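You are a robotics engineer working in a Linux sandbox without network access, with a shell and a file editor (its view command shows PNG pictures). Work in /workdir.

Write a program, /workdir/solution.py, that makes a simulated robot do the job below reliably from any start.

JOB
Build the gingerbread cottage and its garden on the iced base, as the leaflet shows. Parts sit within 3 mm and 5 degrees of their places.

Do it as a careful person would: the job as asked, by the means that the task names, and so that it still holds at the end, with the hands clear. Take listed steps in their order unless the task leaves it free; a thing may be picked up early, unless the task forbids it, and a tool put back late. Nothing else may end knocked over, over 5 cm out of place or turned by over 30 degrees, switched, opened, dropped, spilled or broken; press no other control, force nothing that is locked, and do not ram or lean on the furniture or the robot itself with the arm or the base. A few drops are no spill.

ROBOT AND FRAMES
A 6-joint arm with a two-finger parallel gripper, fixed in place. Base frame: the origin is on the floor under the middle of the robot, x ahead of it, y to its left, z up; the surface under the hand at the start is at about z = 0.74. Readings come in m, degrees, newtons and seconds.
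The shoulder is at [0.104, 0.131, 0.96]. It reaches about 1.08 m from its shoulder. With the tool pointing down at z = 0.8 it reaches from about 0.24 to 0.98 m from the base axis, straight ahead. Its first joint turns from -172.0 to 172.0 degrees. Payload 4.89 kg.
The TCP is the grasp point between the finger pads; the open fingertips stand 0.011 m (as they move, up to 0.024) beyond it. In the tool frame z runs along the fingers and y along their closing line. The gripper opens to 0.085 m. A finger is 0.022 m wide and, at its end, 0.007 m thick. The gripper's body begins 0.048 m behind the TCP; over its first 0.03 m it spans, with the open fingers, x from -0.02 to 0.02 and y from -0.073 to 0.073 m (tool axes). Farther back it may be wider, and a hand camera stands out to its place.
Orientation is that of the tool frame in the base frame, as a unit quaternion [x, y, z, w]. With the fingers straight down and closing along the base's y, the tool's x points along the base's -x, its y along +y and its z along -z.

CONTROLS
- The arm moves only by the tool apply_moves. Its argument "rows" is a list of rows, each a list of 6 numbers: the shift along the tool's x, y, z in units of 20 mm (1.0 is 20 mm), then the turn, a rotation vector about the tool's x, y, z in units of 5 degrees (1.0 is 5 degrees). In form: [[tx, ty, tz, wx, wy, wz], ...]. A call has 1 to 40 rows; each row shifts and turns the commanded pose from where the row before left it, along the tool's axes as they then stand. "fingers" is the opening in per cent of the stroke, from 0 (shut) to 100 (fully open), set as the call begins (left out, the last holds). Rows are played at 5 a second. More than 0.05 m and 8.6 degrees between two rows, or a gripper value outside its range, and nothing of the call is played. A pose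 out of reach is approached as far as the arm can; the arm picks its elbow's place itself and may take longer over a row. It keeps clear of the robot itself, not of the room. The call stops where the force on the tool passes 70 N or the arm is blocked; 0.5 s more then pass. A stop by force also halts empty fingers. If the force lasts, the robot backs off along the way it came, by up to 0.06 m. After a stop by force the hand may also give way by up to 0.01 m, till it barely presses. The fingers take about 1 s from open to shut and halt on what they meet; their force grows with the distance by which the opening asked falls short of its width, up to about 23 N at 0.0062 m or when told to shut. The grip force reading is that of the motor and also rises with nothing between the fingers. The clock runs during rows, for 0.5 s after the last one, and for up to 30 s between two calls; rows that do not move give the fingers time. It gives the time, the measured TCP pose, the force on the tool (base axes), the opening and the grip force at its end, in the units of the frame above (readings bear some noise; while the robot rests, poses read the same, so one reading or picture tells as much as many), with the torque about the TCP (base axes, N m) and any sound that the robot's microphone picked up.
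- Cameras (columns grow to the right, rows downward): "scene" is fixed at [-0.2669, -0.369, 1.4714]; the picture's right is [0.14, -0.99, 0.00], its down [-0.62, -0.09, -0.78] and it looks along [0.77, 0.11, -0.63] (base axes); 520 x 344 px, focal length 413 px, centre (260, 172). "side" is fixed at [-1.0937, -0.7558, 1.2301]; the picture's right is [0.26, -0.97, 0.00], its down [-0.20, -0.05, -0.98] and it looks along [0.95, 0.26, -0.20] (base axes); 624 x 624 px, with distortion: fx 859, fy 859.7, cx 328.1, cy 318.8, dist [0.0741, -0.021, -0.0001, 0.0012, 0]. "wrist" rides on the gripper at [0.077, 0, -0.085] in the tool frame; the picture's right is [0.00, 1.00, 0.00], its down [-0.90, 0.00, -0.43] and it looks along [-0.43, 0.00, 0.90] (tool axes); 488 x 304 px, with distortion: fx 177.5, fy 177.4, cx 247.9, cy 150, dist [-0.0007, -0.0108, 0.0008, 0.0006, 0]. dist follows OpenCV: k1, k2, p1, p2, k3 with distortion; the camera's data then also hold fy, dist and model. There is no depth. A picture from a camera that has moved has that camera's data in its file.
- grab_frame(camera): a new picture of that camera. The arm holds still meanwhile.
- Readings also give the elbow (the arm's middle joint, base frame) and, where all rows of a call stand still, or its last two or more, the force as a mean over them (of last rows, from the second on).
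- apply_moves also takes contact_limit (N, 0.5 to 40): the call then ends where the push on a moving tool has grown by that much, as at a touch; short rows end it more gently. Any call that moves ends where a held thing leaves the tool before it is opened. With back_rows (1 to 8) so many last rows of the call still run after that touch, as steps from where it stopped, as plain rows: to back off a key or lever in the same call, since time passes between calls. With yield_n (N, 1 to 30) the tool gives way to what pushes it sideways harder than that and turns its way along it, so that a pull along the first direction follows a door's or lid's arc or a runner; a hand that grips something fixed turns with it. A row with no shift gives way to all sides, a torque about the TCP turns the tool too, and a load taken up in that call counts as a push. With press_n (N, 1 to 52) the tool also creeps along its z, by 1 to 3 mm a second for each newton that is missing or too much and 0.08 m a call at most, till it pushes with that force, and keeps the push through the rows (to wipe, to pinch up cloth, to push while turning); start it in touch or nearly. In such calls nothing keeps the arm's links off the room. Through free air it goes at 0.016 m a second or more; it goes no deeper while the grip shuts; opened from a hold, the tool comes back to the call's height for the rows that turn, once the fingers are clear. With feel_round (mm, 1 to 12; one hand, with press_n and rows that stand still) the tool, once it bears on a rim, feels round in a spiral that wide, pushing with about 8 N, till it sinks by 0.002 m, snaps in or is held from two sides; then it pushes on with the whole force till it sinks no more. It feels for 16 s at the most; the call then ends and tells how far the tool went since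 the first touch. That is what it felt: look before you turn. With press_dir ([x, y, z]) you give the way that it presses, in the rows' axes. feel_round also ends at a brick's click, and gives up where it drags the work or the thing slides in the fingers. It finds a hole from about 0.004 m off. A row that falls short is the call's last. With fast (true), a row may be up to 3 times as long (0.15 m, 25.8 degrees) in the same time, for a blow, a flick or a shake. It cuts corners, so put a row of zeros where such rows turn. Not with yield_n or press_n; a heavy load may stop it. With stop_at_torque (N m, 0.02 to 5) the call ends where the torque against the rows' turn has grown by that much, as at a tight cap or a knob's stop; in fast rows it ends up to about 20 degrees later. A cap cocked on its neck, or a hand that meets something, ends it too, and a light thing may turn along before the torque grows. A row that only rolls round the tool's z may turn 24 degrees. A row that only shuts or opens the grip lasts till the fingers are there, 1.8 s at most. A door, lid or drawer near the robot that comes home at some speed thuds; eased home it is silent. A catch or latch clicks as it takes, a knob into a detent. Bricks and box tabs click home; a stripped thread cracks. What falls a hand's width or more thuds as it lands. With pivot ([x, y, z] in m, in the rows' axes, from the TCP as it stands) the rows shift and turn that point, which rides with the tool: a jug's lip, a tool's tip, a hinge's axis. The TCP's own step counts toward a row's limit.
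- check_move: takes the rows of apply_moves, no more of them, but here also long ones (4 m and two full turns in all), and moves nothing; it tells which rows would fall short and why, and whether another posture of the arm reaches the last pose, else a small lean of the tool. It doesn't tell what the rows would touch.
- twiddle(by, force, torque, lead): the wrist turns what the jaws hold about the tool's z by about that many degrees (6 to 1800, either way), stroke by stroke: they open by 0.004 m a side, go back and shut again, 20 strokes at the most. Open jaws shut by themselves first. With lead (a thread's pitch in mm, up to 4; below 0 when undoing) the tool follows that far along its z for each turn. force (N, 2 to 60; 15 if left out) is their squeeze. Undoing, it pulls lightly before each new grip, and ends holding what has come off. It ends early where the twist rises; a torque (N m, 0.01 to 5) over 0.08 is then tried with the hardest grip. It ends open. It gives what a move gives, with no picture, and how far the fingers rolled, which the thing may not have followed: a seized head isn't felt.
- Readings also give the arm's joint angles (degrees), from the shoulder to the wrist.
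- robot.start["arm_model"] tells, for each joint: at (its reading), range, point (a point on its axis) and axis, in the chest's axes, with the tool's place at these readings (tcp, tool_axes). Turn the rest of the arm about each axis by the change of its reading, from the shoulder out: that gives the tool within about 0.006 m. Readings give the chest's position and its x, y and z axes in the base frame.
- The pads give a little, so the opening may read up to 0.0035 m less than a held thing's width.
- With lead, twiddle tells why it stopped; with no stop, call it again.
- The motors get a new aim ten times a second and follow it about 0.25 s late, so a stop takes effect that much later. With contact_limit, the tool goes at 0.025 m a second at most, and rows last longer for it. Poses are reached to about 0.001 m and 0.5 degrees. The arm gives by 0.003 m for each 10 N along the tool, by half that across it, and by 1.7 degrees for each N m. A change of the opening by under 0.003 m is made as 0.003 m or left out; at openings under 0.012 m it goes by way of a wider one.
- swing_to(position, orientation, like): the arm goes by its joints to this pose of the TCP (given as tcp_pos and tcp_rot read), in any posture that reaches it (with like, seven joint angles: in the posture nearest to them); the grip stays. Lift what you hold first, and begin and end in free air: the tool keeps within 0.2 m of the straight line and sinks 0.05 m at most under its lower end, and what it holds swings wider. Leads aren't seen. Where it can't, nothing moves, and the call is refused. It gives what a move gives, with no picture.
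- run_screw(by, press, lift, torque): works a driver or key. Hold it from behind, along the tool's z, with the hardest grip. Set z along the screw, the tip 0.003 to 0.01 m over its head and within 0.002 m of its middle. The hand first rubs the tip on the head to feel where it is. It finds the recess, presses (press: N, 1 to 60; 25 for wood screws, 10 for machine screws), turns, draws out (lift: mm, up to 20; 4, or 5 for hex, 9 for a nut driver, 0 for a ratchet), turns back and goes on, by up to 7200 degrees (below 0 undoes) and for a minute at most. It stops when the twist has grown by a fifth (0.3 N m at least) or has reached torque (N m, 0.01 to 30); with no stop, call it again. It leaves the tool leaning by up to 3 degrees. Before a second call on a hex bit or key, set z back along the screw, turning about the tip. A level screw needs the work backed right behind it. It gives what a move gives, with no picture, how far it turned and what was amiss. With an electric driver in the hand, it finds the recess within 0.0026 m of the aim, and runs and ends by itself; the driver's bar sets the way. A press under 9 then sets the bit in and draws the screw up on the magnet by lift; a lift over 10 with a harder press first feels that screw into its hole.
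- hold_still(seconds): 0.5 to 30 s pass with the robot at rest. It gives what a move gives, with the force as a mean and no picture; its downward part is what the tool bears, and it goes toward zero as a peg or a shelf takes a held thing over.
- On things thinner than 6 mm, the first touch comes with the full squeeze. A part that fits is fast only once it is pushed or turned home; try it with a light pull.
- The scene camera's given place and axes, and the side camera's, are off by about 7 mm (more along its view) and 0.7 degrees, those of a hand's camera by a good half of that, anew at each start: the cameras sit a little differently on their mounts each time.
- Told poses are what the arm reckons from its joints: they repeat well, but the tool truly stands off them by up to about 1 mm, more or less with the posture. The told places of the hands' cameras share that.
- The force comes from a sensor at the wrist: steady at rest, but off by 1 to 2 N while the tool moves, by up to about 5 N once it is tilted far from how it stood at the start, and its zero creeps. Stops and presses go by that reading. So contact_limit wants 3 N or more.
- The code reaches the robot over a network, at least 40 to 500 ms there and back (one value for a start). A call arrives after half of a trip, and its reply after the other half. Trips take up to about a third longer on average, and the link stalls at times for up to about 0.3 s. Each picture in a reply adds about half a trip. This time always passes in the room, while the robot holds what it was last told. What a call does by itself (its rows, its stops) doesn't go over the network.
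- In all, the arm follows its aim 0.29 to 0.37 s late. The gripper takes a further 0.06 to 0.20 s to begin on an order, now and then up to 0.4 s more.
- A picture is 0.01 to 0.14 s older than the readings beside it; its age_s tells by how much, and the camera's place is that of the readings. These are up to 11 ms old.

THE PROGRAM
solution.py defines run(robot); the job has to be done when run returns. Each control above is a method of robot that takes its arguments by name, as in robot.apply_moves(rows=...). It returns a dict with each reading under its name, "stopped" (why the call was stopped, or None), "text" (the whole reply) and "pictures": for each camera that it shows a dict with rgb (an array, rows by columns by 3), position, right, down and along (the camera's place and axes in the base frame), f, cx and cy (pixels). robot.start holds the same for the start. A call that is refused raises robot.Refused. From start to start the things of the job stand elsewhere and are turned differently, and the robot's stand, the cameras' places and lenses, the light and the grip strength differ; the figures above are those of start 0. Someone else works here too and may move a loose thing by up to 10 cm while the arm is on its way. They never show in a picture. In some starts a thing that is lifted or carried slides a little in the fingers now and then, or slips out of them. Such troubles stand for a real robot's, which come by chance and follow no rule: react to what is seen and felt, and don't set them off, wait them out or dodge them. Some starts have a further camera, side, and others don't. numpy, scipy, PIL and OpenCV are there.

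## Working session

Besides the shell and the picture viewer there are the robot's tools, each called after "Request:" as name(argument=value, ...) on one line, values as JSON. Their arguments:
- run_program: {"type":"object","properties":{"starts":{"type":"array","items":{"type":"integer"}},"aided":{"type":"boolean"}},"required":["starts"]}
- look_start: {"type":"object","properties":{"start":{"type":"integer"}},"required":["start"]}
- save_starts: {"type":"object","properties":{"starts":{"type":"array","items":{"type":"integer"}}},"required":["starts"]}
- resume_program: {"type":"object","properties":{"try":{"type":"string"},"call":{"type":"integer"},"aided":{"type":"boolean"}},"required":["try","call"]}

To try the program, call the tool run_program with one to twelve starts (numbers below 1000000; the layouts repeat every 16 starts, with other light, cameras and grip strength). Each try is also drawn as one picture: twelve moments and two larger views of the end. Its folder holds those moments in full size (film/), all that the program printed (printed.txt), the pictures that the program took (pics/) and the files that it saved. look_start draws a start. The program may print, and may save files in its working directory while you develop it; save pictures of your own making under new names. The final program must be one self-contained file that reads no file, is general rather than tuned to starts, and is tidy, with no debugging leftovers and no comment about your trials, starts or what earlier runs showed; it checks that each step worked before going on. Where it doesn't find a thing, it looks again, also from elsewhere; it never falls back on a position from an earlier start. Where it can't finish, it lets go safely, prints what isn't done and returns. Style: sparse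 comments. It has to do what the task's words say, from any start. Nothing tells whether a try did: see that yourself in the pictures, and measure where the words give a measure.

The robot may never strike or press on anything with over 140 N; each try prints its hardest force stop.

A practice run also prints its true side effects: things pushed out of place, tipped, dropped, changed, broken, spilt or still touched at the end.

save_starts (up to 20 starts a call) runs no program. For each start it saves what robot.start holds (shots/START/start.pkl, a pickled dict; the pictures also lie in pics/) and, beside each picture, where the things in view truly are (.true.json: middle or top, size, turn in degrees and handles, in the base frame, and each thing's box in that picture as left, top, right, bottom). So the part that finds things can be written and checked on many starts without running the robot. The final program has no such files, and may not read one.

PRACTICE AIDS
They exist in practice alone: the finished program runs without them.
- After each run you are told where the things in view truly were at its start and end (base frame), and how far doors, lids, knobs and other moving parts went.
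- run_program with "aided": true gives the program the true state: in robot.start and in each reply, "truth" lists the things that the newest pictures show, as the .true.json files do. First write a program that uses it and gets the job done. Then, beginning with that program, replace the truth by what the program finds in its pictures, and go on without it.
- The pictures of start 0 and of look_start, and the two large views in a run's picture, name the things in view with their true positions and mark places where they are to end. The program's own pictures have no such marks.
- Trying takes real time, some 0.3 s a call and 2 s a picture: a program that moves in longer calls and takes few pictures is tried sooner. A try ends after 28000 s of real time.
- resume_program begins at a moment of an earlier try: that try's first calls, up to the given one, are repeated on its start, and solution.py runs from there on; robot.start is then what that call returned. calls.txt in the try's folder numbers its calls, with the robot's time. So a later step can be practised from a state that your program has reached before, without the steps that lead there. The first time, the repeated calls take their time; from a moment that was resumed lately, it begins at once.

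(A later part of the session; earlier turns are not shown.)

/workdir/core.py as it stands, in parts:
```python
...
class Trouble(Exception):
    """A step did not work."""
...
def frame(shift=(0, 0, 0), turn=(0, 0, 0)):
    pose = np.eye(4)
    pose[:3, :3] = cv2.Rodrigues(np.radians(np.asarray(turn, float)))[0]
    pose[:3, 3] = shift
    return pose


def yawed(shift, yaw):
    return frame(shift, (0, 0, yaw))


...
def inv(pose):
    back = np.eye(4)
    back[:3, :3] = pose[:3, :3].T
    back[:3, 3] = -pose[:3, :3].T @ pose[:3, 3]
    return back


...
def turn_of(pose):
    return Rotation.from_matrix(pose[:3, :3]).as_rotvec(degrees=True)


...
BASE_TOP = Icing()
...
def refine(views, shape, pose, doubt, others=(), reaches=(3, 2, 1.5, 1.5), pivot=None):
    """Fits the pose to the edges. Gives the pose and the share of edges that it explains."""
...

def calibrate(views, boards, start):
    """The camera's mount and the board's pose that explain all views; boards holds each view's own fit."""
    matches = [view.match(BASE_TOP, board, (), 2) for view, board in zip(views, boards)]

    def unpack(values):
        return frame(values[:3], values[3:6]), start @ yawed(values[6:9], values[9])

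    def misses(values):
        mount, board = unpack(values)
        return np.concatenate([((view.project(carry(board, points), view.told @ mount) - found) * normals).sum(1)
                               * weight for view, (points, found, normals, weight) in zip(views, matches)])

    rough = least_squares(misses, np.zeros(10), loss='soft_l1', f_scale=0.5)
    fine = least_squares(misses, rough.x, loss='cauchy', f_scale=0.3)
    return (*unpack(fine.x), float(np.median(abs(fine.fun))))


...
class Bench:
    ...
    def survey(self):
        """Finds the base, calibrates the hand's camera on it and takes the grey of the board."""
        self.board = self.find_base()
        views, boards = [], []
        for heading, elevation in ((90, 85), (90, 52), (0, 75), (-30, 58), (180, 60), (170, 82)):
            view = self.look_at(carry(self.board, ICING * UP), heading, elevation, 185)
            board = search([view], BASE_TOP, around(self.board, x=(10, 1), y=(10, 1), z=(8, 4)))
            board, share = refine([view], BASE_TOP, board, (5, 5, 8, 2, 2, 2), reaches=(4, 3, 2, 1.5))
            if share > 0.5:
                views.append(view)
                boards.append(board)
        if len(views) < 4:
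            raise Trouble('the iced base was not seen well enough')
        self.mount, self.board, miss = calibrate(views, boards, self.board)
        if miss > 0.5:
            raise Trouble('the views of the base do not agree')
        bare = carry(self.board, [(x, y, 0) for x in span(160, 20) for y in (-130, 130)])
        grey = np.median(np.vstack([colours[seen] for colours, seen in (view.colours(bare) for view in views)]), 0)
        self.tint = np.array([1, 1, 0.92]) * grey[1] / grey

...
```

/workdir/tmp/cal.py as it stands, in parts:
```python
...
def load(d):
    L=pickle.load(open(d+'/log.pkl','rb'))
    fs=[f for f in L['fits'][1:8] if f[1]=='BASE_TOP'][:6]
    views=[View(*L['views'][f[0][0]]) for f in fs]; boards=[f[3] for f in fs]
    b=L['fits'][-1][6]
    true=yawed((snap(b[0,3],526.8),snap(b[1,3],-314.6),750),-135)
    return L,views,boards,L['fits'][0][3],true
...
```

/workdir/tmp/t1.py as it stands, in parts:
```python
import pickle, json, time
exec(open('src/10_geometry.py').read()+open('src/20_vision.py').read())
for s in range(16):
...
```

```bash
cd /workdir && sed -n 381,735p src/50_parts.py; cat tmp/cal2.py; cat tmp/ev.py; cat tmp/evt.py; head -3 tmp/r051.txt
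```

```text
        spots = GUMDROP + [(x, y, 0) for x in span(4, 1) for y in span(6, 1)]
        return is_red(view.colours(carry(pose, spots))[0]).mean()

    def along(self):
        """How far it lies from its place along the ridge, where nothing guides it."""
        return (inv(self.bench.board @ self.place) @ self.pose)[1, 3]

    def in_place(self, slack=1):
        return super().in_place(slack) and abs(self.along()) < slack * np.interp(self.leeway, (2.3, 3), (1.3, 2.4))

    def confirm(self):
        bench = self.bench
        place, self.views = bench.board @ self.place, []
        for turn in (50, 100) if super().in_place(5) else ():
            self.views.append(bench.look_at(place[:3, 3], 90 + np.copysign(turn, self.place[0, 2]), 60, 200))
            pose, share = self.fit_flat(place, 9, 6)
            if share > 0.5 and self.redness(self.views[-1], pose) > 0.8:
                arm_error = (bench.board_in(self.views[-1]) @ self.place - place)[:3, 3] @ place[:3, 1]
                self.pose = frame(-arm_error * place[:3, 1]) @ pose
                if super().in_place():
                    return True
        return super().confirm()

    def work(self):
        """The candy stick rests on both roofs, so it is taken off first."""
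        stick = next(part for part in self.bench.parts if isinstance(part, Stick))
        if self.bench.load is not self and stick.pose is not None and stick.in_place(10):
            stick.done = False
            stick.locate()
            if stick.in_place(10):
                stick.fetch()
                stick.put_aside()
        else:
            super().work()

    def grips(self):
        facing = self.bench.board @ hand_down((0, 0, 0), 90)
        poses = sorted((hand_down((0, 0, 32), heading) for heading in range(0, 360, 45)),
                       key=lambda pose: gap(self.pose @ pose, facing)[1] + 400 * abs(pose[1, 0]))
        return [Grip(pose, 18, 40, 40) for pose in poses]

    def last_look(self, view):
        pose, share = self.fit([view], self.pose, (2, 2, 0.5, 0.5, 0.5, 2))
        return pose, share * (self.redness(view, pose) > 0.55)

    def fetch(self):
        """A roof that lay a little off is aimed the other way next."""
        miss = self.along() if super().in_place(1.5) else 0
        super().fetch()
        self.trim -= miss

    def lift(self):
        self.bench.held[1, 3] = 0
        self.arm.move(self.arm.aim @ frame((0, 0, -40)), step=8)

    def put(self):
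        """Lays it on the gables too high up and slides it down to their stubs."""
        bench, arm = self.bench, self.arm
        bench.haul((100, 5) if self.place[0, 2] > 0 else (-175, -40))
        ways = sorted((np.eye(4), HALF_TURN), key=lambda way: -(self.place @ way @ inv(bench.held))[2, 0])
        place = bench.board @ self.place @ frame((0, self.trim, 0))
        way = ways[bench.travel([place @ frame((-12, 0, 30)) @ way @ inv(bench.held) for way in ways])]

        def tool_at(x, z):
            return place @ frame((x, 0, z)) @ way @ inv(bench.held)

        arm.move(tool_at(-12, 18))
        height = arm.feel(tool_at(-12, -5), 3.5) - 5
        if height < -4:
            raise Trouble('it did not come to lie on the gables')
        for x in (-11, -8, -5):
            arm.move(tool_at(x, height + 1.5))
        arm.feel(tool_at(0, height + 1.5), 3)
        bench.release()


class Stick(Part):
    DOUBT = (3, 3, 1, 1, 0, 2)

    def __init__(self, bench, name, shape, place, cradle):
        super().__init__(bench, name, shape, place, cradle)
        self.pose = bench.board @ frame(cradle)

    def askew(self, turned):
        return min(angle(turned[:3, 1], way) for way in ((0, 1, 0), (0, -1, 0)))

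    def confirm(self):
        bench = self.bench
        self.views = [bench.look_at(self.pose[:3, 3], 45, 64.5, 170)]
        pose = search(self.views, STICK, around(self.pose, x=(5, 1), y=(20, 1)), bench.screens(self))
        pose, share = self.fit(self.views, pose, self.DOUBT)
        if share < 0.4 or striped(self.views, pose[None])[0] < 0.3:
            return False
        self.pose = pose
        return True

    def sightings(self, views):
        x = carry(inv(self.bench.board), views[0].at_height(views[0].centre, self.bench.board[2, 3]))[0]
        points = RANDOM.uniform((x - 300, -200, -5), (x + 300, 210, 50), (30000, 3))
        points[::5, 2] += 90
        pose, score = stripiest(views, carry(self.bench.board, points))
        return [pose[:3, 3]] if score > 0.25 else []

    def measure(self, point):
        for headings in ((30, 120), (60, 150), (0, 90)):
            self.views = [self.bench.look_at(point, heading, 60, 190, 10) for heading in headings]
            pose, score = stripiest(self.views, point + RANDOM.normal(0, 15, (10000, 3)))
            if score > 0.55:
                pose = search(self.views, STICK, around(pose, y=(8, 1)), self.bench.screens(self))
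                return self.fit(self.views, pose, (1, 1, 1, 1, 0, 1), reaches=(1.5, 1.5))[0]
            point = pose[:3, 3]
            if score < 0.2 or not self.may_be_at(point):
                break
        return None

    def grips(self):
        facing = self.bench.board @ hand_down((0, 0, 0), 90)
        rated = [(abs(shift) + abs(lean), frame((0, shift, 0), (0, lean, 0)) @ hand_down((0, 0, fingertip(12) - 4), heading))
                 for shift in span(45, 15) for lean in span(30, 15) for heading in (90, -90)]
        rated.sort(key=lambda pair: pair[0] + 0.01 * gap(self.pose @ pair[1], facing)[1])
        return [Grip(pose, 12, opening, 32) for opening in (32, 18) for _, pose in rated]

    def last_look(self, view):
        return self.fit(self.views + [view], self.pose, self.DOUBT)

    def put(self):
        bench, arm = self.bench, self.arm
        bench.held = from_axes(bench.held[:3, 3], np.cross(UP, bench.held[:3, 1]), -UP)
        bench.haul((100, 5))
        facing = bench.board @ hand_down((0, 0, 0), 90)
        places = sorted((self.place, self.place @ HALF_TURN), key=lambda p: gap(bench.board @ p @ inv(bench.held), facing)[1])
        place = places[bench.travel([bench.board @ raised(place, 22) @ inv(bench.held) for place in places])]
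        view = bench.look()
        pose = search([view], STICK, around(view.tool @ bench.held, y=(45, 1)))
        bench.held = inv(view.tool) @ refine([view], STICK, pose, (0.5, 1, 2, 1, 0, 0.5))[0]
        goal = bench.board_in(view) @ place @ inv(bench.held)
        arm.move(raised(goal, 12))
        if arm.feel(raised(goal, -2), 3) > 9:
            raise Trouble('it did not come to lie on the ridge')
        bench.release()


class Lollipop(Knobbed):
    """It is planted with the hand aslant. If it can't be taken that way, it is first laid on a free spot."""
    colour, radius, knob = staticmethod(is_orange), 15, np.zeros(3)
    middle = 0.39 * TIP
    STOP = (20, 14, ICING - SLOT_FLOOR)

    def askew(self, turned):
        return angle(turned[:3, 2], UP)

    def in_hole(self):
        return np.linalg.norm(carry(self.pose, TIP) - carry(self.bench.board @ self.place, TIP)) < 6

    def resting(self, ball):
        """The poses about this ball in which the stick lies on something."""
        poses = np.array([ball @ yawed((0, 0, 0), yaw) @ frame(turn=(0, 90 - dip, 0))
                          for yaw in range(0, 360, 2) for dip in np.arange(-84, 43, 1.5)])
        sticks = poses[:, None, :3, 3] + np.arange(-64, -20, 6)[:, None] * poses[:, None, :3, 2]
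        room = distances(sticks, self.bench.things(self)).min(1)
        return poses[np.argsort(abs(room - 2.4))[:600]]

    def pose_from(self, knob):
        views, screens = self.views, self.bench.screens(self)
        ball = search(views, BALL, around(frame(knob), x=(5, 1), y=(5, 1), z=(8, 1)), screens)
        ball, share = refine(views, BALL, ball, (3, 3, 3, 0, 0, 0), screens)
        if share < 0.5:
            return None
        tip = carry(self.bench.board @ self.place, TIP)
        planted = angle(ball[:3, 3] - tip, UP) < 25 and np.linalg.norm(ball[:3, 3] - tip) < 75
        pose = from_axes(ball[:3, 3], self.bench.board[:3, 0], ball[:3, 3] - tip) if planted else whitest(views, self.resting(ball))
        pose, share = self.fit(views, pose, (1, 1, 1, 3, 3, 0))
        return pose if share > 0.58 else None

    def confirm(self):
        bench = self.bench
        if self.in_hole():
            views = [bench.look_at(carry(self.pose, TIP / 2), heading, 50, 170) for heading in (150, 230)]
            poses = around(bench.board @ self.place @ frame(TIP), rx=(18, 1), ry=(18, 1)) @ frame(-TIP)
            self.pose, share = self.fit(views, search(views, LOLLIPOP, poses, bench.screens(self)), (2, 2, 1, 3, 3, 0))
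            if share > 0.5 and self.in_hole():
                return True
        return super().confirm()

    @staticmethod
    def plantable(held):
        stick = -held[:3, 2]
        return 24 < angle(stick, UP) < 60 and angle(stick * (1, 1, 0), (1, 0, 0)) < 35

    def grips(self):
        """Ways to take the ball from above, the handiest first, and last ways to take the stick."""
        ball, stick = self.pose[:3, 3], -self.pose[:3, 2]
        rated = []
        for lean, toward, heading in itertools.product((0, 12, 24, 36, 48), range(0, 360, 30), range(0, 360, 15)):
            tool = yawed(ball, toward) @ frame(turn=(0, lean, 0)) @ hand_down((0, 0, 0), heading - toward)
            local = stick @ tool[:3, :3]
            if (lean or not toward) and abs(local[1]) < 0.6 and local[2] > -0.2:
                pose = inv(self.pose) @ tool @ frame((2, 0, -fingertip(30)))
                effort = abs(angle(local, UP) - 42) if self.plantable(inv(pose)) else 200 + lean
                rated.append((effort + 100 * abs(local[1]), pose))
        rated.sort(key=lambda pair: pair[0])
        bearing = np.degrees(np.arctan2(stick[1], stick[0]))
        by_stick = [hand_down(ball + along * stick + (fingertip(5) - 4.5) * UP, bearing + turn)
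                    for along in (30, 38, 46, 54) for turn in (0, 180)]
        return [*(Grip(pose @ frame(depth * UP), 28.5, opening, 40)
                  for depth, opening in ((8, 44), (4.5, 37), (2, 37)) for _, pose in rated),
                *(Grip(inv(self.pose) @ tool, 5, 18, 40) for tool in by_stick)]

    def last_look(self, view):
        return refine([view], BALL, self.pose, (1, 1, 0.3, 0, 0, 0), self.bench.screens(self))

    def lift(self):
        self.bench.held[1, 3] = 0
        super().lift()

    def sight(self, stop):
        """Sets the tip on flat icing, where one picture tells its place. Gives the board's pose."""
        bench, arm = self.bench, self.arm
        if arm.feel(raised(stop @ inv(bench.held), -8), 3) == 0:
            self.put_aside()
            raise Trouble('its tip did not touch the icing')
        view = bench.look()
        board = bench.board_in(view)
        tip = carry(inv(board) @ view.tool @ bench.held, TIP)
        nib = search([view], NIB, around(board @ frame((*tip[:2], ICING)), x=(14, 0.4), y=(8, 0.4)))
        ball = carry(view.tool, bench.held[:3, 3]) + (ICING - tip[2]) * UP
        pose = from_axes(nib[:3, 3], (view.tool @ bench.held)[:3, 0], ball - nib[:3, 3]) @ frame(-TIP)
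        bench.held = inv(view.tool) @ pose
        return board

    def put(self):
        bench, arm = self.bench, self.arm
        if not self.plantable(bench.held) or bench.grip.opening < 44:
            return self.put_aside()
        bench.haul((185, 20), (BACK_WAY, FRONT_WAY))
        places = sorted((self.place @ yawed((0, 0, 0), yaw) for yaw in range(0, 360, 15)),
                        key=lambda place: (place @ inv(bench.held))[0, 2])
        things, balls = bench.things(), hand_balls(44)
        places = [p for p in places if clearance(placed(bench.board @ p @ inv(bench.held), balls), things) > 10]
        stops = [bench.board @ frame(self.STOP) @ place for place in places]
        choice = bench.travel([raised(stop, 20) @ inv(bench.held) for stop in stops])
        board = self.sight(stops[choice])
        for miss in ((0, 0), (3, 0), (-3, 0), (0, 3), (0, -3)):
            goal = board @ frame((*miss, 0)) @ places[choice] @ inv(bench.held)
            arm.move(raised(arm.aim, 8), step=6)
            arm.land(raised(goal, 16))
            if arm.feel(raised(goal, -4), 3) < 7:
                return bench.release()
        self.put_aside()
        raise Trouble('it did not go into its hole')

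    def straighten(self):
        """The hole has play, so the stick leans. Two fingertips ease the ball over till it stands above the tip.

        Where the cottage is in their way, they first push the ball toward the back.
        """
        bench, arm = self.bench, self.arm
        lean = (inv(bench.board @ self.place) @ self.pose)[:3, 3] * (1, 1, 0)
        bench.spread(16)
        things, balls, pushes = bench.things(self), hand_balls(16), []
        goals = np.interp(lean, (-11, -1, 1, 11), (0.7, -0.7, 0.7, -0.7)), np.array([lean[0], 9.5, 0])
        for goal, swing, turn in itertools.product(goals, (0, 15, -15), (0, 180)):
            way = unit(goal - lean)
            hand = yawed((0, 0, 0), np.degrees(np.arctan2(way[1], way[0])) + swing) @ hand_down((-23, 0, fingertip(16) - 8), turn)
            path = [self.place @ frame(ball) @ hand for ball in (lean - 4 * way, goal, goal - 6 * way)]
            if min(clearance(placed(bench.board @ pose, balls), things) for pose in path) > 3:
                pushes.append(path)
        start, *rest = pushes[bench.travel([bench.board @ raised(path[0], 30) for path in pushes])]
        board = bench.board_in(bench.look())
        if arm.feel(board @ start, 3):
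            raise Trouble('the fingers met something')
        for pose in rest:
            arm.move(board @ pose, step=1.2)
        arm.move(raised(arm.aim, 35), step=8)

    def work(self):
        if self.bench.load is not self and self.in_hole():
            self.straighten()
        else:
            super().work()


# ---------------------------------------------------------------- the job

def kit(bench):
    """The parts in the leaflet's order."""
    def wall(name, rack, x):
        return Biscuit(bench, name, WALL, rack, yawed((x, HOUSE[1], SLOT_FLOOR), 90), 66, 10, (x - 17, HOUSE[1]))

    def gable(name, rack, y, stop):
        return Biscuit(bench, name, GABLE, rack, frame((HOUSE[0], y, ICING)), 102, 56, (HOUSE[0], stop))

    def roof(name, yaw, hint):
        return Roof(bench, name, ROOF, yawed((*HOUSE, ICING + 118), yaw) @ frame(turn=(0, 45, 0)) @ frame((39.8, 0, 0)), hint)

    return [wall('right wall', RACKS[1], HOUSE[0] + 42), wall('left wall', RACKS[0], HOUSE[0] - 42),
            gable('window gable', RACKS[3], HOUSE[1] + 40, 82), gable('door gable', RACKS[2], HOUSE[1] - 40, -74),
            roof('left roof', 180, (240, -90, 0)), roof('right roof', 0, (240, 10, 0)),
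            Stick(bench, 'candy stick', STICK, frame((*HOUSE, ICING + 124.5)), (355, -40, 20)),
            Biscuit(bench, 'notched tree', NOTCHED_TREE, frame((225, 105, 0)), frame((*TREE, SLOT_FLOOR)),
                    72, 10, (88, -5)),
            Biscuit(bench, 'pointed tree', POINTED_TREE, frame((325, 105, 0)), yawed((*TREE, SLOT_FLOOR), 90),
                    107.5, 82, (100, 18)),
            Lollipop(bench, 'lollipop', LOLLIPOP, frame((*HOLE, SLOT_FLOOR + 66)), (-200, 0, 0))]


def take_stock(bench):
    """Finds the parts that lie about, so that the hand keeps clear of them."""
    for part in bench.parts:
        if part.pose is None:
            try:
                part.hunt()
            except Trouble as trouble:
                print(f'{part.name}: {trouble}')
                bench.back_off()


def build(bench):
    """Works on the first part that isn't done. What only lies in its place is seen to again after any trouble."""
    while not all(part.done for part in bench.parts):
        part = bench.load or next(part for part in bench.parts if not part.done)
        if part.patience < 0:
            raise Trouble(f'the {part.name} could not be put in its place')
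        try:
            part.advance()
        except Trouble as trouble:
            print(f'{part.name}: {trouble}')
            part.patience -= 1
            if isinstance(trouble, Slipped):
                bench.lose_load()
            bench.back_off()
            for other in bench.parts:
                other.done &= not other.lies_loose


def run(robot):
    bench = Bench(robot)
    try:
        bench.survey()
        bench.parts = kit(bench)
        take_stock(bench)
        build(bench)
        robot.hold_still(seconds=8)
        for part in bench.parts:
            part.done = not part.lies_loose
        build(bench)
        print('The cottage and its garden are built.')
    except (Trouble, robot.Refused) as trouble:
        print(f'Stopped: {trouble}. Not done:', ', '.join(p.name for p in bench.parts if not p.done) or 'all parts')
    try:
        if bench.load:
            bench.load.put_aside()
        bench.arm.move(raised(bench.arm.aim, 60))
    except (Trouble, robot.Refused) as trouble:
        print(f'The hand could not be taken away: {trouble}.')
import sys,glob,pickle,numpy as np
sys.path.insert(0,'/workdir'); sys.path.insert(0,'/workdir/tmp')
from cal import *
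from multiprocessing import Pool
def one(d):
    L,views,boards,start,true=load(d)
    ix=[f[0][0] for f in L['fits'][1:8] if f[1]=='BASE_TOP'][:6]
    free=[refine([v],BASE_TOP,b,(50,)*6,reaches=(2,1.5,1.5))[0] for v,b in zip(views,boards)]
    old=calibrate(views,boards,start)
    return dict(d=d,told=[v.told for v in views],pic=[np.array(L['views'][i][0]['position'])*1000 for i in ix],free=free,boards=boards,start=start,true=true,old=old)
if __name__=='__main__':
    seen={}
    for d in sorted(glob.glob('runs/04[0-7]_start*')+glob.glob('runs/05[024]_start*')):
        if 'mount [' in open(d+'/printed.txt').read(): seen[d.split('start')[1]]=d
    pickle.dump(Pool(6).map(one,list(seen.values())),open('tmp/cal.pkl','wb'))
import sys,glob,pickle,numpy as np
sys.path.insert(0,'/workdir')
c=np.sqrt(.5); R=np.array([[-c,-c],[c,-c]])
NOM={'wall':[(-72,5,41),(12,5,41)],'window':[(-30,45,77)],'door':[(-30,-35,77)],'roof':[(-67.3,5,117.05),(7.3,5,117.05)],'stick':[(-30,5,142.5)],'notched':[(78,-35,49)],'pointed':[(78,-35,60)],'lollipop':[(82,52,48.3)]}
def snap(v,o): return o+35.355*round((v-o)/35.355)
def ev(things):
    base=[t for t in things if 'iced' in t['name']][0]['centre']
    b=np.array([snap(base[0]*1000,526.8),snap(base[1]*1000,-314.6)])
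    out={}
    for t in things:
        for k,ps in NOM.items():
            if k in t['name']:
                p=np.array(t['centre'])*1000; p=np.r_[R@(p[:2]-b),p[2]-750]
                i=int(np.argmin([np.linalg.norm(p-q) for q in ps])); out[k[:4]+('LR'[i] if len(ps)>1 else '')]=(p-ps[i],t.get('tilt',0),t['yaw'])
    return out
if __name__=='__main__':
    allo={}
    for d in sorted(sum([glob.glob('/workdir/runs/%s*'%a) for a in sys.argv[1:]],[])):
        L=pickle.load(open(d+'/log.pkl','rb')); last={}
        for ts in L['truth'][-8:]:
            if ts and any('iced' in t['name'] for t in ts): last.update(ev(ts))
        print(d.split('/')[-1],' '.join('%s %.1f%s'%(k,np.linalg.norm(v[0]),'/%d'%v[1] if k=='loll' else '') for k,v in sorted(last.items())))
        for k,v in last.items():
            if np.linalg.norm(v[0])<5: allo.setdefault(k,[]).append(v[0])
    for k,v in sorted(allo.items()): print(k,np.round(np.mean(v,0),1),np.round(np.std(v,0),1))
import sys,numpy as np
sys.path.insert(0,'/workdir/tmp')
from ev import ev
names=['wall','wall','door','window','roof','roof','stick','notched','pointed','lollipop','iced']
for l in open(sys.argv[1]):
    v=l.split()
    if not v: continue
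    a=np.array(v[1:],float).reshape(-1,3)/1000
    o=ev([dict(name=n,centre=c,yaw=0) for n,c in zip(names,a)])
    print(v[0],' '.join('%s %.1f'%(k,np.linalg.norm(x[0])) for k,x in sorted(o.items())),' MAX %.1f'%max(np.linalg.norm(x[0]) for x in o.values()))
100 653 -267 791 593 -327 791 595 -268 827 652 -325 827 649 -269 867 597 -323 867 623 -296 892 518 -345 799 518 -345 810 576 -409 798 597 -315 759
101 617 -373 791 558 -433 791 560 -375 827 616 -431 827 614 -376 867 561 -429 867 588 -402 892 483 -451 799 482 -451 810 540 -515 798 562 -421 759
102 581 -338 791 521 -397 791 523 -339 827 580 -395 827 578 -340 867 525 -394 867 552 -368 892 447 -415 799 447 -415 810 506 -479 798 527 -385 759
```

```bash
cd /workdir && cat > tmp/cal4.py <<'EOF'
import sys,pickle,numpy as np
sys.path.insert(0,'/workdir')
from core import *
np.set_printoptions(linewidth=200,suppress=True,precision=2)
R=pickle.load(open('tmp/cal.pkl','rb'))
def solve(r,ws,wr,prior,loss,fs):
    told=r['told']
    seen=[inv(t0)@b for t0,b in zip(r['told'],r['free'])]
    def un(v): return frame(v[:3],v[3:6]), r['start']@yawed(v[6:9],v[9])
    def mis(v):
        m,b=un(v)
        es=[inv(b)@t@m@s for t,s in zip(told,seen)]
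        return np.concatenate([np.r_[e[:3,3]/ws,turn_of(e)/wr] for e in es]+[v[3:6]*prior])
    f=least_squares(mis,np.zeros(10)); f=least_squares(mis,f.x,loss=loss,f_scale=fs); m,b=un(f.x); e=inv(r['true'])@b
    return np.r_[e[:3,3],turn_of(e)[2]],f.fun[:-3],m
print(len(R))
e=np.array([np.r_[(inv(r['true'])@r['old'][1])[:3,3],turn_of(inv(r['true'])@r['old'][1])[2]] for r in R]); print('old',e.mean(0),e.std(0),abs(e).max(0))
for ws,wr,pr in ((0.5,0.1,3),(0.3,0.1,3),(0.2,0.1,3),(0.3,0.1,2)):
  for loss,fs in (('linear',1),('soft_l1',2),('soft_l1',1)):
    o=[solve(r,ws,wr,pr,loss,fs) for r in R]; e=np.array([x[0] for x in o])
    print(ws,wr,pr,loss,fs,e.mean(0),e.std(0),abs(e).max(0),'median res max',max(np.median(abs(x[1])) for x in o),'max',max(abs(x[1]).max() for x in o))
EOF
python3 tmp/cal4.py
```

```text
63
old [ 0.07  0.11 -0.63 -0.05] [0.5  0.41 0.44 0.24] [1.62 1.28 1.63 0.91]
0.5 0.1 3 linear 1 [ 0.09  0.1  -0.69  0.03] [0.49 0.39 0.48 0.12] [1.55 1.22 1.83 0.31] median res max 0.37272113895944636 max 3.655680729382884
0.5 0.1 3 soft_l1 2 [ 0.09  0.1  -0.69  0.03] [0.49 0.39 0.48 0.11] [1.55 1.22 1.83 0.3 ] median res max 0.3523944271622446 max 4.062833152082234
0.5 0.1 3 soft_l1 1 [ 0.09  0.1  -0.7   0.03] [0.49 0.38 0.48 0.11] [1.56 1.22 1.82 0.28] median res max 0.35920034883038976 max 4.191293536294245
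0.3 0.1 3 linear 1 [ 0.09  0.1  -0.69  0.03] [0.49 0.39 0.48 0.12] [1.55 1.22 1.83 0.33] median res max 0.5340814190757821 max 3.6593800178951734
0.3 0.1 3 soft_l1 2 [ 0.09  0.1  -0.69  0.03] [0.49 0.38 0.48 0.11] [1.56 1.22 1.82 0.31] median res max 0.5393370124948265 max 4.054125379699672
0.3 0.1 3 soft_l1 1 [ 0.09  0.1  -0.7   0.03] [0.49 0.38 0.48 0.11] [1.56 1.22 1.82 0.29] median res max 0.5213497761196528 max 4.183741951019226
0.2 0.1 3 linear 1 [ 0.09  0.1  -0.69  0.02] [0.49 0.39 0.48 0.12] [1.55 1.22 1.83 0.35] median res max 0.693216816599614 max 3.6666018562384464
0.2 0.1 3 soft_l1 2 [ 0.09  0.1  -0.7   0.02] [0.49 0.38 0.48 0.12] [1.56 1.22 1.82 0.34] median res max 0.6872325492635745 max 4.039984608943251
0.2 0.1 3 soft_l1 1 [ 0.09  0.1  -0.7   0.02] [0.49 0.38 0.48 0.11] [1.57 1.22 1.82 0.3 ] median res max 0.6727447134868647 max 4.174604755877157
0.3 0.1 2 linear 1 [ 0.09  0.1  -0.69  0.04] [0.49 0.39 0.48 0.12] [1.55 1.22 1.83 0.36] median res max 0.5404778737980006 max 3.655250997934048
0.3 0.1 2 soft_l1 2 [ 0.09  0.1  -0.69  0.04] [0.49 0.38 0.48 0.12] [1.55 1.22 1.82 0.35] median res max 0.5416398040469488 max 3.923123900949103
0.3 0.1 2 soft_l1 1 [ 0.09  0.1  -0.7   0.04] [0.49 0.38 0.48 0.12] [1.56 1.22 1.82 0.32] median res max 0.5262611450946035 max 4.046828217900808
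```

```bash
cd /workdir && python3 - <<'EOF'
import re
p='src/20_vision.py'
s=open(p).read()
i=s.index('def calibrate(')
s=s[:i]+'''def calibrate(views, boards, start):
    """The camera's mount and the board's pose that agree best with boards, each view's own fit, and the usual miss."""
    seen = [inv(view.told) @ board for view, board in zip(views, boards)]

    def unpack(values):
        return frame(values[:3], values[3:6]), start @ yawed(values[6:9], values[9])

    def misses(values):
        mount, board = unpack(values)
        errors = [inv(board) @ view.told @ mount @ pose for view, pose in zip(views, seen)]
        return np.concatenate([np.r_[error[:3, 3] / 0.5, turn_of(error) / 0.1] for error in errors] + [3 * values[3:6]])

    fit = least_squares(misses, least_squares(misses, np.zeros(10)).x, loss='soft_l1')
    return (*unpack(fit.x), float(np.median(abs(fit.fun))))
'''
open(p,'w').write(s)
p='src/40_bench.py'
s=open(p).read()
old='''            if share > 0.5:
                views.append(view)
                boards.append(board)
'''
new='''            if share > 0.5:
                views.append(view)
                boards.append(refine([view], BASE_TOP, board, (50,) * 6, reaches=(2, 1.5, 1.5))[0])
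'''
assert old in s
s=s.replace(old,new).replace("        if miss > 0.5:\n            raise Trouble('the views","        if miss > 2:\n            raise Trouble('the views")
open(p,'w').write(s)
EOF
./build.sh && cat > tmp/cal5.py <<'EOF'
import sys,pickle,numpy as np
sys.path.insert(0,'/workdir')
from core import *
np.set_printoptions(linewidth=200,suppress=True,precision=2)
R=pickle.load(open('tmp/cal.pkl','rb'))
class V: pass
D=[];E=[]
for r in R:
    vs=[]
    for t in r['told']:
        v=V(); v.told=t; vs.append(v)
    m,b,miss=calibrate(vs,r['free'],r['start'])
    e=inv(r['true'])@b; d=inv(r['old'][0])@m
    D.append(np.r_[d[:3,3],turn_of(d)]); E.append(np.r_[e[:3,3],turn_of(e)[2],miss])
D=np.array(D);E=np.array(E)
print('mount new-old',D.mean(0),D.std(0),abs(D).max(0))
print('err',E.mean(0),E.std(0),abs(E).max(0))
EOF
python3 tmp/cal5.py; cat runs/054_start75/printed.txt | head -30
```

```text
mount new-old [-0.22 -0.07  0.04 -0.01  0.06 -0.07] [0.29 0.13 0.13 0.03 0.09 0.22] [0.82 0.34 0.45 0.08 0.24 0.62]
err [ 0.09  0.1  -0.7   0.03  0.25] [0.49 0.38 0.48 0.11 0.06] [1.56 1.22 1.82 0.28 0.41]
  fit#0 BASE_TOP v[3] 0.99 by [1.2, -0.5, 5.5] [0.0, 0.0, 0.2] at [559.8, -349.5, 755.5] [-0.0, -0.0, -134.8]
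  fit#1 BASE_TOP v[4] 1.00 by [0.4, 0.2, -0.8] [0.1, -0.1, -0.1] at [-0.6, 2.2, -0.8] [0.1, -0.1, -0.1]
  fit#2 BASE_TOP v[5] 0.99 by [-0.2, 0.4, -1.7] [0.2, -0.1, -0.1] at [-1.2, -0.6, -1.7] [0.2, -0.1, -0.1]
  fit#3 BASE_TOP v[6] 1.00 by [-0.3, -0.5, -0.8] [0.1, -0.1, -0.1] at [-1.3, 3.5, -0.8] [0.1, -0.1, -0.1]
  fit#4 BASE_TOP v[7] 0.99 by [0.4, -0.3, -1.7] [0.1, -0.2, -0.0] at [-1.6, 4.7, -1.7] [0.1, -0.2, -0.0]
  fit#5 BASE_TOP v[8] 1.00 by [-0.1, 0.2, -1.8] [0.1, -0.1, -0.1] at [2.9, 1.2, -1.8] [0.1, -0.1, -0.1]
  fit#6 BASE_TOP v[9] 1.00 by [-0.1, 0.4, -0.7] [0.2, -0.1, -0.1] at [0.9, 1.4, -0.7] [0.2, -0.1, -0.1]
  mount [-2.2, 0.4, 5.1] [0.1, 0.3, -0.7] board [561.5, -351.4, 749.8] [-0.0, -0.0, -134.1] tint [1.02 1.   1.02]
== hunt left roof t=28 cpu 6 call 14
  fit#7 ROOF v[12, 13] 0.81 by [0.1, 0.5, 0.1] [-0.1, -0.0, 0.0] at [255.7, -117.8, 0.1] [-0.0, -0.1, 58.0]
== hunt right roof t=42 cpu 6 call 23
  fit#8 ROOF v[16, 17] 0.83 by [-0.0, -0.0, 0.1] [-0.0, -0.0, 0.0] at [239.6, 5.9, 0.1] [-0.0, -0.0, -90.0]
== hunt lollipop t=54 cpu 7 call 31
  fit#9 BALL v[20, 21] 0.95 by [-0.0, -0.2, -0.2] [0.0, 0.0, 0.0] at [-184.8, 4.7, 15.6] [0.0, 0.0, 134.1]
  fit#10 LOLLIPOP v[20, 21] 0.88 by [-0.1, -0.0, -0.1] [1.3, 2.8, 0.0] at [-184.7, 4.7, 15.7] [-99.8, 28.1, 117.3]
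== confirm right wall t=68 cpu 8 call 39
  fit#11 WALL v[22] 0.57 by [-0.0, 0.0, 0.1] [0.4, -0.0, 0.2] at [-301.0, -30.0, 0.1] [-4.5, -0.0, 0.2]
== fetch right wall t=71 cpu 8 call 41
  grip Clasp w 7 [0.0, 0.0, 70.0] [-180.0, 0.0, 0.0] tilt 4
  fit#12 WALL v[22, 23] 0.56 by [-0.0, 0.0, -0.3] [-0.1, -0.0, -0.0] at [-301.0, -29.9, -0.3] [-4.6, -0.0, 0.2]
  feel left 0.00 [-0.2  0.1  0.1]  [0.1 0.2 0.6] w 23.4 g 0.1
  grasped w 7.7 g 16.7 held [0.2, 2.2, 69.9] [179.4, -0.6, -0.0]
== rear_up right wall t=86 cpu 8 call 50
  !! t=89.1 ['stopped in row 5: the held thing left the tool; the commanded pose is now the measured one']
right wall: it slipped out of the fingers
  feel left 0.00 [0.1 0.3 0.4]  [ 0.7  0.3 -0.7] w 21.7 g 0.0
  feel left 0.00 [-0.1  0.2  0.5]  [ 0.   0.  -0.8] w 21.7 g 0.1
== hunt right wall t=96 cpu 8 call 54
  fit#13 WALL v[26, 27, 28] 0.67 by [1.3, 1.5, -0.7] [2.5, -1.8, 1.0] at [-303.3, -27.4, 9.1] [2.6, 117.1, 134.9]
  fit#14 WALL v[26, 27, 28] 0.45 by [0.0, 0.1, 2.4] [-0.9, 0.3, -0.9] at [-301.5, 36.1, 19.6] [99.7, -0.1, 0.1]
```

Request:
run_program(starts=[75,74,65,67,68,76,72,70], aided=true)

```text
start 75: the program ran to its end; ended at 645 s after 313 calls; force stops 0; side effects: none; picture: runs/055_start75/film.png
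truly, at the start (base frame, m): gingerbread wall middle [0.704, -0.067, 0.783], turned -135.0 degrees; gingerbread wall middle [0.753, -0.117, 0.783], turned -135.0 degrees; door gable middle [0.803, -0.166, 0.809], turned -135.0 degrees; window gable middle [0.852, -0.216, 0.809], turned -135.0 degrees; gingerbread roof middle [0.299, -0.452, 0.763], turned 103.0 degrees; gingerbread roof middle [0.399, -0.527, 0.763], turned -45.0 degrees; striped candy stick middle [0.283, -0.573, 0.77], turned -135.0 degrees; notched tree biscuit middle [0.477, -0.583, 0.791], turned -135.0 degrees; pointed tree biscuit middle [0.406, -0.654, 0.802], turned -135.0 degrees; orange lollipop middle [0.669, -0.227, 0.76], turned 104.0 degrees; iced cottage base middle [0.562, -0.35, 0.759], turned -135.0 degrees; grey biscuit board middle [0.562, -0.35, 0.755], turned -135.0 degrees
truly, at the end (base frame, m): gingerbread wall middle [0.617, -0.303, 0.791], turned 135.0 degrees; gingerbread wall middle [0.558, -0.362, 0.791], turned 135.0 degrees; door gable middle [0.559, -0.304, 0.827], turned -135.0 degrees; window gable middle [0.616, -0.361, 0.827], turned -135.0 degrees; gingerbread roof middle [0.613, -0.305, 0.867], turned -135.0 degrees; gingerbread roof middle [0.561, -0.359, 0.867], turned -135.0 degrees; striped candy stick middle [0.587, -0.331, 0.892], turned -135.0 degrees; notched tree biscuit middle [0.483, -0.381, 0.799], turned -135.0 degrees; pointed tree biscuit middle [0.482, -0.381, 0.81], turned 135.0 degrees; orange lollipop middle [0.541, -0.445, 0.798], turned -35.0 degrees; iced cottage base middle [0.562, -0.35, 0.759], turned -135.0 degrees; grey biscuit board middle [0.562, -0.35, 0.755], turned -135.0 degrees
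                                                                                                                                                                                                                                                                                                                                                                                                                                                                                                                                                                                                                                                                                                                                                                                                                                                                                                                                                                                                                                                                                                                                                                                                                                                                                                                                                                                                                                                                                                                                                                                                                                                                                                                                                                                                                                                                                                                                                                                                                                                                                                                                                                                                                                                                                                                                                                                                                                                                                                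                                                            
END t=645 cpu 25 views 74 not done: []

start 74: the program ran to its end; ended at 737 s after 305 calls; force stops 0; side effects: none; picture: runs/055_start74/film.png
truly, at the start (base frame, m): gingerbread wall middle [0.739, -0.103, 0.783], turned -135.0 degrees; gingerbread wall middle [0.788, -0.152, 0.783], turned -135.0 degrees; door gable middle [0.838, -0.202, 0.809], turned -135.0 degrees; window gable middle [0.887, -0.251, 0.809], turned -135.0 degrees; gingerbread roof middle [0.364, -0.491, 0.763], turned -45.0 degrees; gingerbread roof middle [0.435, -0.562, 0.763], turned -45.0 degrees; striped candy stick middle [0.318, -0.608, 0.77], turned -135.0 degrees; notched tree biscuit middle [0.513, -0.619, 0.791], turned -135.0 degrees; pointed tree biscuit middle [0.442, -0.689, 0.802], turned -135.0 degrees; orange lollipop middle [0.746, -0.023, 0.754], turned -172.0 degrees
truly, at the end (base frame, m): gingerbread wall middle [0.652, -0.337, 0.791], turned 135.0 degrees; gingerbread wall middle [0.593, -0.397, 0.791], turned 135.0 degrees; door gable middle [0.595, -0.339, 0.827], turned -135.0 degrees; window gable middle [0.651, -0.395, 0.827], turned -135.0 degrees; gingerbread roof middle [0.649, -0.34, 0.867], turned -135.0 degrees; gingerbread roof middle [0.597, -0.394, 0.867], turned -135.0 degrees; striped candy stick middle [0.623, -0.366, 0.892], turned -135.0 degrees; notched tree biscuit middle [0.518, -0.415, 0.799], turned -135.0 degrees; pointed tree biscuit middle [0.518, -0.415, 0.81], turned 135.0 degrees; orange lollipop middle [0.576, -0.482, 0.798], turned 78.0 degrees; iced cottage base middle [0.597, -0.385, 0.759], turned -135.0 degrees; grey biscuit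 board middle [0.597, -0.385, 0.755], turned -135.0 degrees
                                                                                                                                                                                                                                                                                                                                                                                                                                                                                                                                                                                                                                                                                                                                                                                                                                                                                                                                                                                                                                                                                                                                                                                                                                                                                                                                                                                                                                                                                                                                                                                                                                                                                                                                                                                                                                                                                                                                                                                                                                                                                                                                                                                                                                                                                                                                                                                                                                    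                                                                                                                        
END t=737 cpu 28 views 78 not done: []

start 65: the program ran to its end; ended at 705 s after 358 calls; force stops 0; side effects: none; picture: runs/055_start65/film.png
truly, at the start (base frame, m): gingerbread wall middle [0.597, -0.173, 0.783], turned -135.0 degrees; gingerbread wall middle [0.647, -0.223, 0.783], turned -135.0 degrees; door gable middle [0.696, -0.272, 0.809], turned -135.0 degrees; window gable middle [0.746, -0.322, 0.809], turned -135.0 degrees; gingerbread roof middle [0.188, -0.533, 0.763], turned -26.0 degrees; gingerbread roof middle [0.312, -0.649, 0.763], turned 127.0 degrees; striped candy stick middle [0.177, -0.679, 0.77], turned -135.0 degrees; notched tree biscuit middle [0.371, -0.69, 0.791], turned -135.0 degrees; pointed tree biscuit middle [0.3, -0.76, 0.802], turned -135.0 degrees; orange lollipop middle [0.6, -0.504, 0.76], turned -40.0 degrees
truly, at the end (base frame, m): gingerbread wall middle [0.511, -0.409, 0.791], turned 135.0 degrees; gingerbread wall middle [0.451, -0.468, 0.791], turned 135.0 degrees; door gable middle [0.453, -0.409, 0.827], turned -135.0 degrees; window gable middle [0.51, -0.466, 0.827], turned -135.0 degrees; gingerbread roof middle [0.509, -0.412, 0.867], turned 45.0 degrees; gingerbread roof middle [0.455, -0.464, 0.867], turned 45.0 degrees; striped candy stick middle [0.482, -0.438, 0.892], turned -135.0 degrees; notched tree biscuit middle [0.376, -0.486, 0.799], turned -135.0 degrees; pointed tree biscuit middle [0.377, -0.486, 0.81], turned 135.0 degrees; orange lollipop middle [0.434, -0.549, 0.798], turned 121.0 degrees; iced cottage base middle [0.456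, -0.456, 0.759], turned -135.0 degrees; grey biscuit board middle [0.456, -0.456, 0.755], turned -135.0 degrees
                                                                                                                                                                                                                                                                                                                                                                                                                                                                                                                                                                                                                                                                                                                                                                                                                                                                                                                                                                                                                                                                                                                                                                                                                                                                                                                                                                                                                                                                                                                                                                                                                                                                                                                                                                                                                                                                                                                                                                                                                                                                                                                                                                                                                                                                                                                                                                               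                                                                                                                                                                             
END t=705 cpu 25 views 95 not done: []

start 67: the program ran to its end; ended at 659 s after 282 calls; force stops 0; side effects: none; picture: runs/055_start67/film.png
truly, at the start (base frame, m): gingerbread wall middle [0.704, 0.003, 0.783], turned -135.0 degrees; gingerbread wall middle [0.753, -0.046, 0.783], turned -135.0 degrees; door gable middle [0.803, -0.096, 0.809], turned -135.0 degrees; window gable middle [0.852, -0.145, 0.809], turned -135.0 degrees; gingerbread roof middle [0.313, -0.363, 0.763], turned 57.0 degrees; gingerbread roof middle [0.399, -0.456, 0.763], turned -45.0 degrees; striped candy stick middle [0.283, -0.502, 0.77], turned -135.0 degrees; notched tree biscuit middle [0.477, -0.513, 0.791], turned -135.0 degrees; pointed tree biscuit middle [0.406, -0.583, 0.802], turned -135.0 degrees; orange lollipop middle [0.7, -0.189, 0.761], turned 168.0 degrees
truly, at the end (base frame, m): gingerbread wall middle [0.617, -0.231, 0.791], turned 135.0 degrees; gingerbread wall middle [0.557, -0.291, 0.791], turned 135.0 degrees; door gable middle [0.559, -0.233, 0.827], turned -135.0 degrees; window gable middle [0.616, -0.289, 0.827], turned -135.0 degrees; gingerbread roof middle [0.614, -0.235, 0.867], turned -135.0 degrees; gingerbread roof middle [0.561, -0.287, 0.867], turned -135.0 degrees; striped candy stick middle [0.587, -0.26, 0.892], turned -135.0 degrees; notched tree biscuit middle [0.482, -0.309, 0.799], turned -136.0 degrees; pointed tree biscuit middle [0.482, -0.31, 0.81], turned 135.0 degrees; orange lollipop middle [0.54, -0.374, 0.798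], turned 167.0 degrees; iced cottage base middle [0.562, -0.279, 0.759], turned -135.0 degrees; grey biscuit board middle [0.562, -0.279, 0.755], turned -135.0 degrees; cottage leaflet middle [0.936, -0.363, 0.873], turned -136.0 degrees
                                                                                                                                                                                                                                                                                                                                                                                                                                                                                                                                                                                                                                                                                                                                                                                                                                                                                                                                                                                                                                                                                                                                                                                                                                                                                                                                                                                                                                                                                                                                                                                                                                                                                                                                                                                                                                                                                                                                                                                                                                                                                                                                                                                                                                                 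                                                                                                                                                                                                                                                                                                           
END t=659 cpu 26 views 70 not done: []

start 68: the program ran to its end; ended at 755 s after 340 calls; force stops 0; side effects: none; picture: runs/055_start68/film.png
truly, at the start (base frame, m): gingerbread wall middle [0.739, -0.032, 0.783], turned -135.0 degrees; gingerbread wall middle [0.788, -0.081, 0.783], turned -135.0 degrees; door gable middle [0.841, -0.134, 0.809], turned -135.0 degrees; window gable middle [0.887, -0.18, 0.809], turned -135.0 degrees; gingerbread roof middle [0.364, -0.421, 0.763], turned -45.0 degrees; gingerbread roof middle [0.435, -0.491, 0.763], turned -45.0 degrees; striped candy stick middle [0.318, -0.537, 0.77], turned -135.0 degrees; notched tree biscuit middle [0.513, -0.548, 0.791], turned -135.0 degrees; pointed tree biscuit middle [0.442, -0.619, 0.802], turned -135.0 degrees; orange lollipop middle [0.827, -0.078, 0.76], turned -46.0 degrees; iced cottage base middle [0.598, -0.315, 0.759], turned -135.0 degrees; grey biscuit board middle [0.598, -0.315, 0.755], turned -135.0 degrees
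truly, at the end (base frame, m): gingerbread wall middle [0.651, -0.267, 0.791], turned 135.0 degrees; gingerbread wall middle [0.592, -0.326, 0.791], turned 135.0 degrees; door gable middle [0.593, -0.269, 0.827], turned -135.0 degrees; window gable middle [0.65, -0.325, 0.827], turned -135.0 degrees; gingerbread roof middle [0.648, -0.27, 0.867], turned 45.0 degrees; gingerbread roof middle [0.595, -0.324, 0.867], turned -135.0 degrees; striped candy stick middle [0.621, -0.298, 0.892], turned -135.0 degrees; notched tree biscuit middle [0.518, -0.345, 0.799], turned -135.0 degrees; pointed tree biscuit middle [0.518, -0.345, 0.81], turned 134.0 degrees; orange lollipop middle [0.576, -0.409, 0.798], turned -45.0 degrees; iced cottage base middle [0.597, -0.315, 0.759], turned -135.0 degrees; grey biscuit board middle [0.598, -0.315, 0.755], turned -135.0 degrees; cottage leaflet middle [0.95, -0.44, 0.873], turned -116.0 degrees
                                                                                                                                                                                                                                                                                                                                                                                                                                                                                                                                                                                                                                                                                                                                                                                                                                                                                                                                                                                                                                                                                                                                                                                                                                                                                                                                                                                                                                                                                                            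                                                                                                                                                                                                                                                                                                                                                                                                                                                                                                                                                                                                                                                                                                                                                                                                                                                                                                                                                                                                                                                
END t=755 cpu 33 views 85 not done: []

start 76: the program ran to its end; ended at 755 s after 324 calls; force stops 0; side effects: none; picture: runs/055_start76/film.png
truly, at the start (base frame, m): gingerbread wall middle [0.598, -0.103, 0.783], turned -135.0 degrees; gingerbread wall middle [0.647, -0.152, 0.783], turned -135.0 degrees; door gable middle [0.697, -0.202, 0.809], turned -135.0 degrees; window gable middle [0.746, -0.251, 0.809], turned -135.0 degrees; gingerbread roof middle [0.223, -0.491, 0.763], turned -45.0 degrees; gingerbread roof middle [0.293, -0.562, 0.763], turned -45.0 degrees; striped candy stick middle [0.177, -0.608, 0.77], turned -135.0 degrees; notched tree biscuit middle [0.371, -0.619, 0.791], turned -135.0 degrees; pointed tree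 biscuit middle [0.301, -0.689, 0.802], turned -135.0 degrees; orange lollipop middle [0.827, -0.231, 0.756], turned 159.0 degrees
truly, at the end (base frame, m): gingerbread wall middle [0.51, -0.338, 0.791], turned 135.0 degrees; gingerbread wall middle [0.451, -0.398, 0.791], turned 135.0 degrees; door gable middle [0.452, -0.339, 0.827], turned -135.0 degrees; window gable middle [0.51, -0.397, 0.827], turned -135.0 degrees; gingerbread roof middle [0.507, -0.341, 0.867], turned 45.0 degrees; gingerbread roof middle [0.455, -0.395, 0.867], turned -135.0 degrees; striped candy stick middle [0.481, -0.368, 0.892], turned -135.0 degrees; notched tree biscuit middle [0.377, -0.415, 0.799], turned -135.0 degrees; pointed tree biscuit middle [0.377, -0.416, 0.81], turned 135.0 degrees; orange lollipop middle [0.435, -0.481, 0.798], turned 139.0 degrees; iced cottage base middle [0.456, -0.385, 0.759], turned -135.0 degrees; grey biscuit board middle [0.456, -0.385, 0.755], turned -135.0 degrees
                                                                                                                                                                                                                                                                                                                                                                                                                                                                                                                                                                                                                                                                                                                                                                                                                                                                                                                                                                                                                                                                                                                                                                                                                                                                                                                                                                                                                                             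                                                                                                                                                                                                                                                                                                                                                                                                                                                                                                                                                                                                                                                                                                                                                                                                                                                                                                                                                                                                                                                                                                               
END t=755 cpu 27 views 84 not done: []

start 72: the program ran to its end; ended at 666 s after 305 calls; force stops 0; side effects: none; picture: runs/055_start72/film.png
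truly, at the start (base frame, m): gingerbread wall middle [0.633, -0.138, 0.783], turned -135.0 degrees; gingerbread wall middle [0.682, -0.187, 0.783], turned -135.0 degrees; door gable middle [0.732, -0.237, 0.809], turned -135.0 degrees; window gable middle [0.781, -0.286, 0.809], turned -135.0 degrees; gingerbread roof middle [0.258, -0.527, 0.763], turned -45.0 degrees; gingerbread roof middle [0.329, -0.598, 0.763], turned -45.0 degrees; striped candy stick middle [0.212, -0.643, 0.77], turned -135.0 degrees; notched tree biscuit middle [0.407, -0.654, 0.791], turned -135.0 degrees; pointed tree biscuit middle [0.336, -0.725, 0.802], turned -135.0 degrees; orange lollipop middle [0.688, -0.359, 0.76], turned 63.0 degrees; iced cottage base middle [0.491, -0.421, 0.759], turned -135.0 degrees; grey biscuit board middle [0.491, -0.421, 0.755], turned -135.0 degrees
truly, at the end (base frame, m): gingerbread wall middle [0.546, -0.374, 0.791], turned 135.0 degrees; gingerbread wall middle [0.487, -0.433, 0.791], turned 135.0 degrees; door gable middle [0.488, -0.375, 0.827], turned -135.0 degrees; window gable middle [0.545, -0.431, 0.827], turned -135.0 degrees; gingerbread roof middle [0.543, -0.377, 0.867], turned 45.0 degrees; gingerbread roof middle [0.49, -0.429, 0.867], turned -135.0 degrees; striped candy stick middle [0.516, -0.402, 0.892], turned -135.0 degrees; notched tree biscuit middle [0.412, -0.451, 0.799], turned -135.0 degrees; pointed tree biscuit middle [0.412, -0.451, 0.81], turned 135.0 degrees; orange lollipop middle [0.469, -0.515, 0.798], turned -60.0 degrees; iced cottage base middle [0.491, -0.421, 0.759], turned -135.0 degrees; grey biscuit board middle [0.491, -0.421, 0.755], turned -135.0 degrees
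                                                                                                                                                                                                                                                                                                                                                                                                                                                                                                                                                                                                                                                                                                                                                                                                                                                                                                                                                                                                                                                                                                                                                                                                                                                                                                                                                                                                                                                                                                                                                                                                                                                                                                                                                                                                                                                                                                                                                                                                                                                                                                                                                                                                                                                                                                                                                                                                                                                                                                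                                                            
END t=666 cpu 25 views 79 not done: []

start 70: the program ran to its end; ended at 769 s after 349 calls; force stops 0; side effects: none; picture: runs/055_start70/film.png
truly, at the start (base frame, m): gingerbread wall middle [0.668, -0.103, 0.783], turned -135.0 degrees; gingerbread wall middle [0.718, -0.152, 0.783], turned -135.0 degrees; door gable middle [0.767, -0.202, 0.809], turned -135.0 degrees; window gable middle [0.817, -0.251, 0.809], turned -135.0 degrees; gingerbread roof middle [0.279, -0.473, 0.763], turned 107.0 degrees; gingerbread roof middle [0.188, -0.631, 0.763], turned -134.0 degrees; striped candy stick middle [0.247, -0.608, 0.77], turned -135.0 degrees; notched tree biscuit middle [0.442, -0.619, 0.791], turned -135.0 degrees; pointed tree biscuit middle [0.371, -0.689, 0.802], turned -135.0 degrees; orange lollipop middle [0.687, -0.418, 0.758], turned -102.0 degrees; iced cottage base middle [0.527, -0.385, 0.759], turned -135.0 degrees; grey biscuit board middle [0.527, -0.385, 0.755], turned -135.0 degrees
truly, at the end (base frame, m): gingerbread wall middle [0.582, -0.338, 0.791], turned 135.0 degrees; gingerbread wall middle [0.523, -0.397, 0.791], turned 135.0 degrees; door gable middle [0.524, -0.339, 0.827], turned -135.0 degrees; window gable middle [0.581, -0.396, 0.827], turned -135.0 degrees; gingerbread roof middle [0.579, -0.341, 0.867], turned -135.0 degrees; gingerbread roof middle [0.526, -0.393, 0.867], turned -135.0 degrees; striped candy stick middle [0.553, -0.367, 0.892], turned -135.0 degrees; notched tree biscuit middle [0.447, -0.416, 0.799], turned -135.0 degrees; pointed tree biscuit middle [0.447, -0.416, 0.81], turned 135.0 degrees;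 orange lollipop middle [0.506, -0.478, 0.798], turned 138.0 degrees; iced cottage base middle [0.527, -0.385, 0.759], turned -135.0 degrees; grey biscuit board middle [0.527, -0.385, 0.755], turned -135.0 degrees
                                                                                                                                                                                                                                                                                                                                                                                                                                                                                                                                                                                                                                                                                                                                                                                                                                                                                                                                                                                                                                                                                                                                                                                                                                                                                                                                                                                                                                                                                                                                                                                                                                                                                                                                                                                                                                                                                                                                                                                                                                                                                                                                                                                                                                                                          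                                                                                                                                                                                                                                                                                  
END t=769 cpu 26 views 94 not done: []
```

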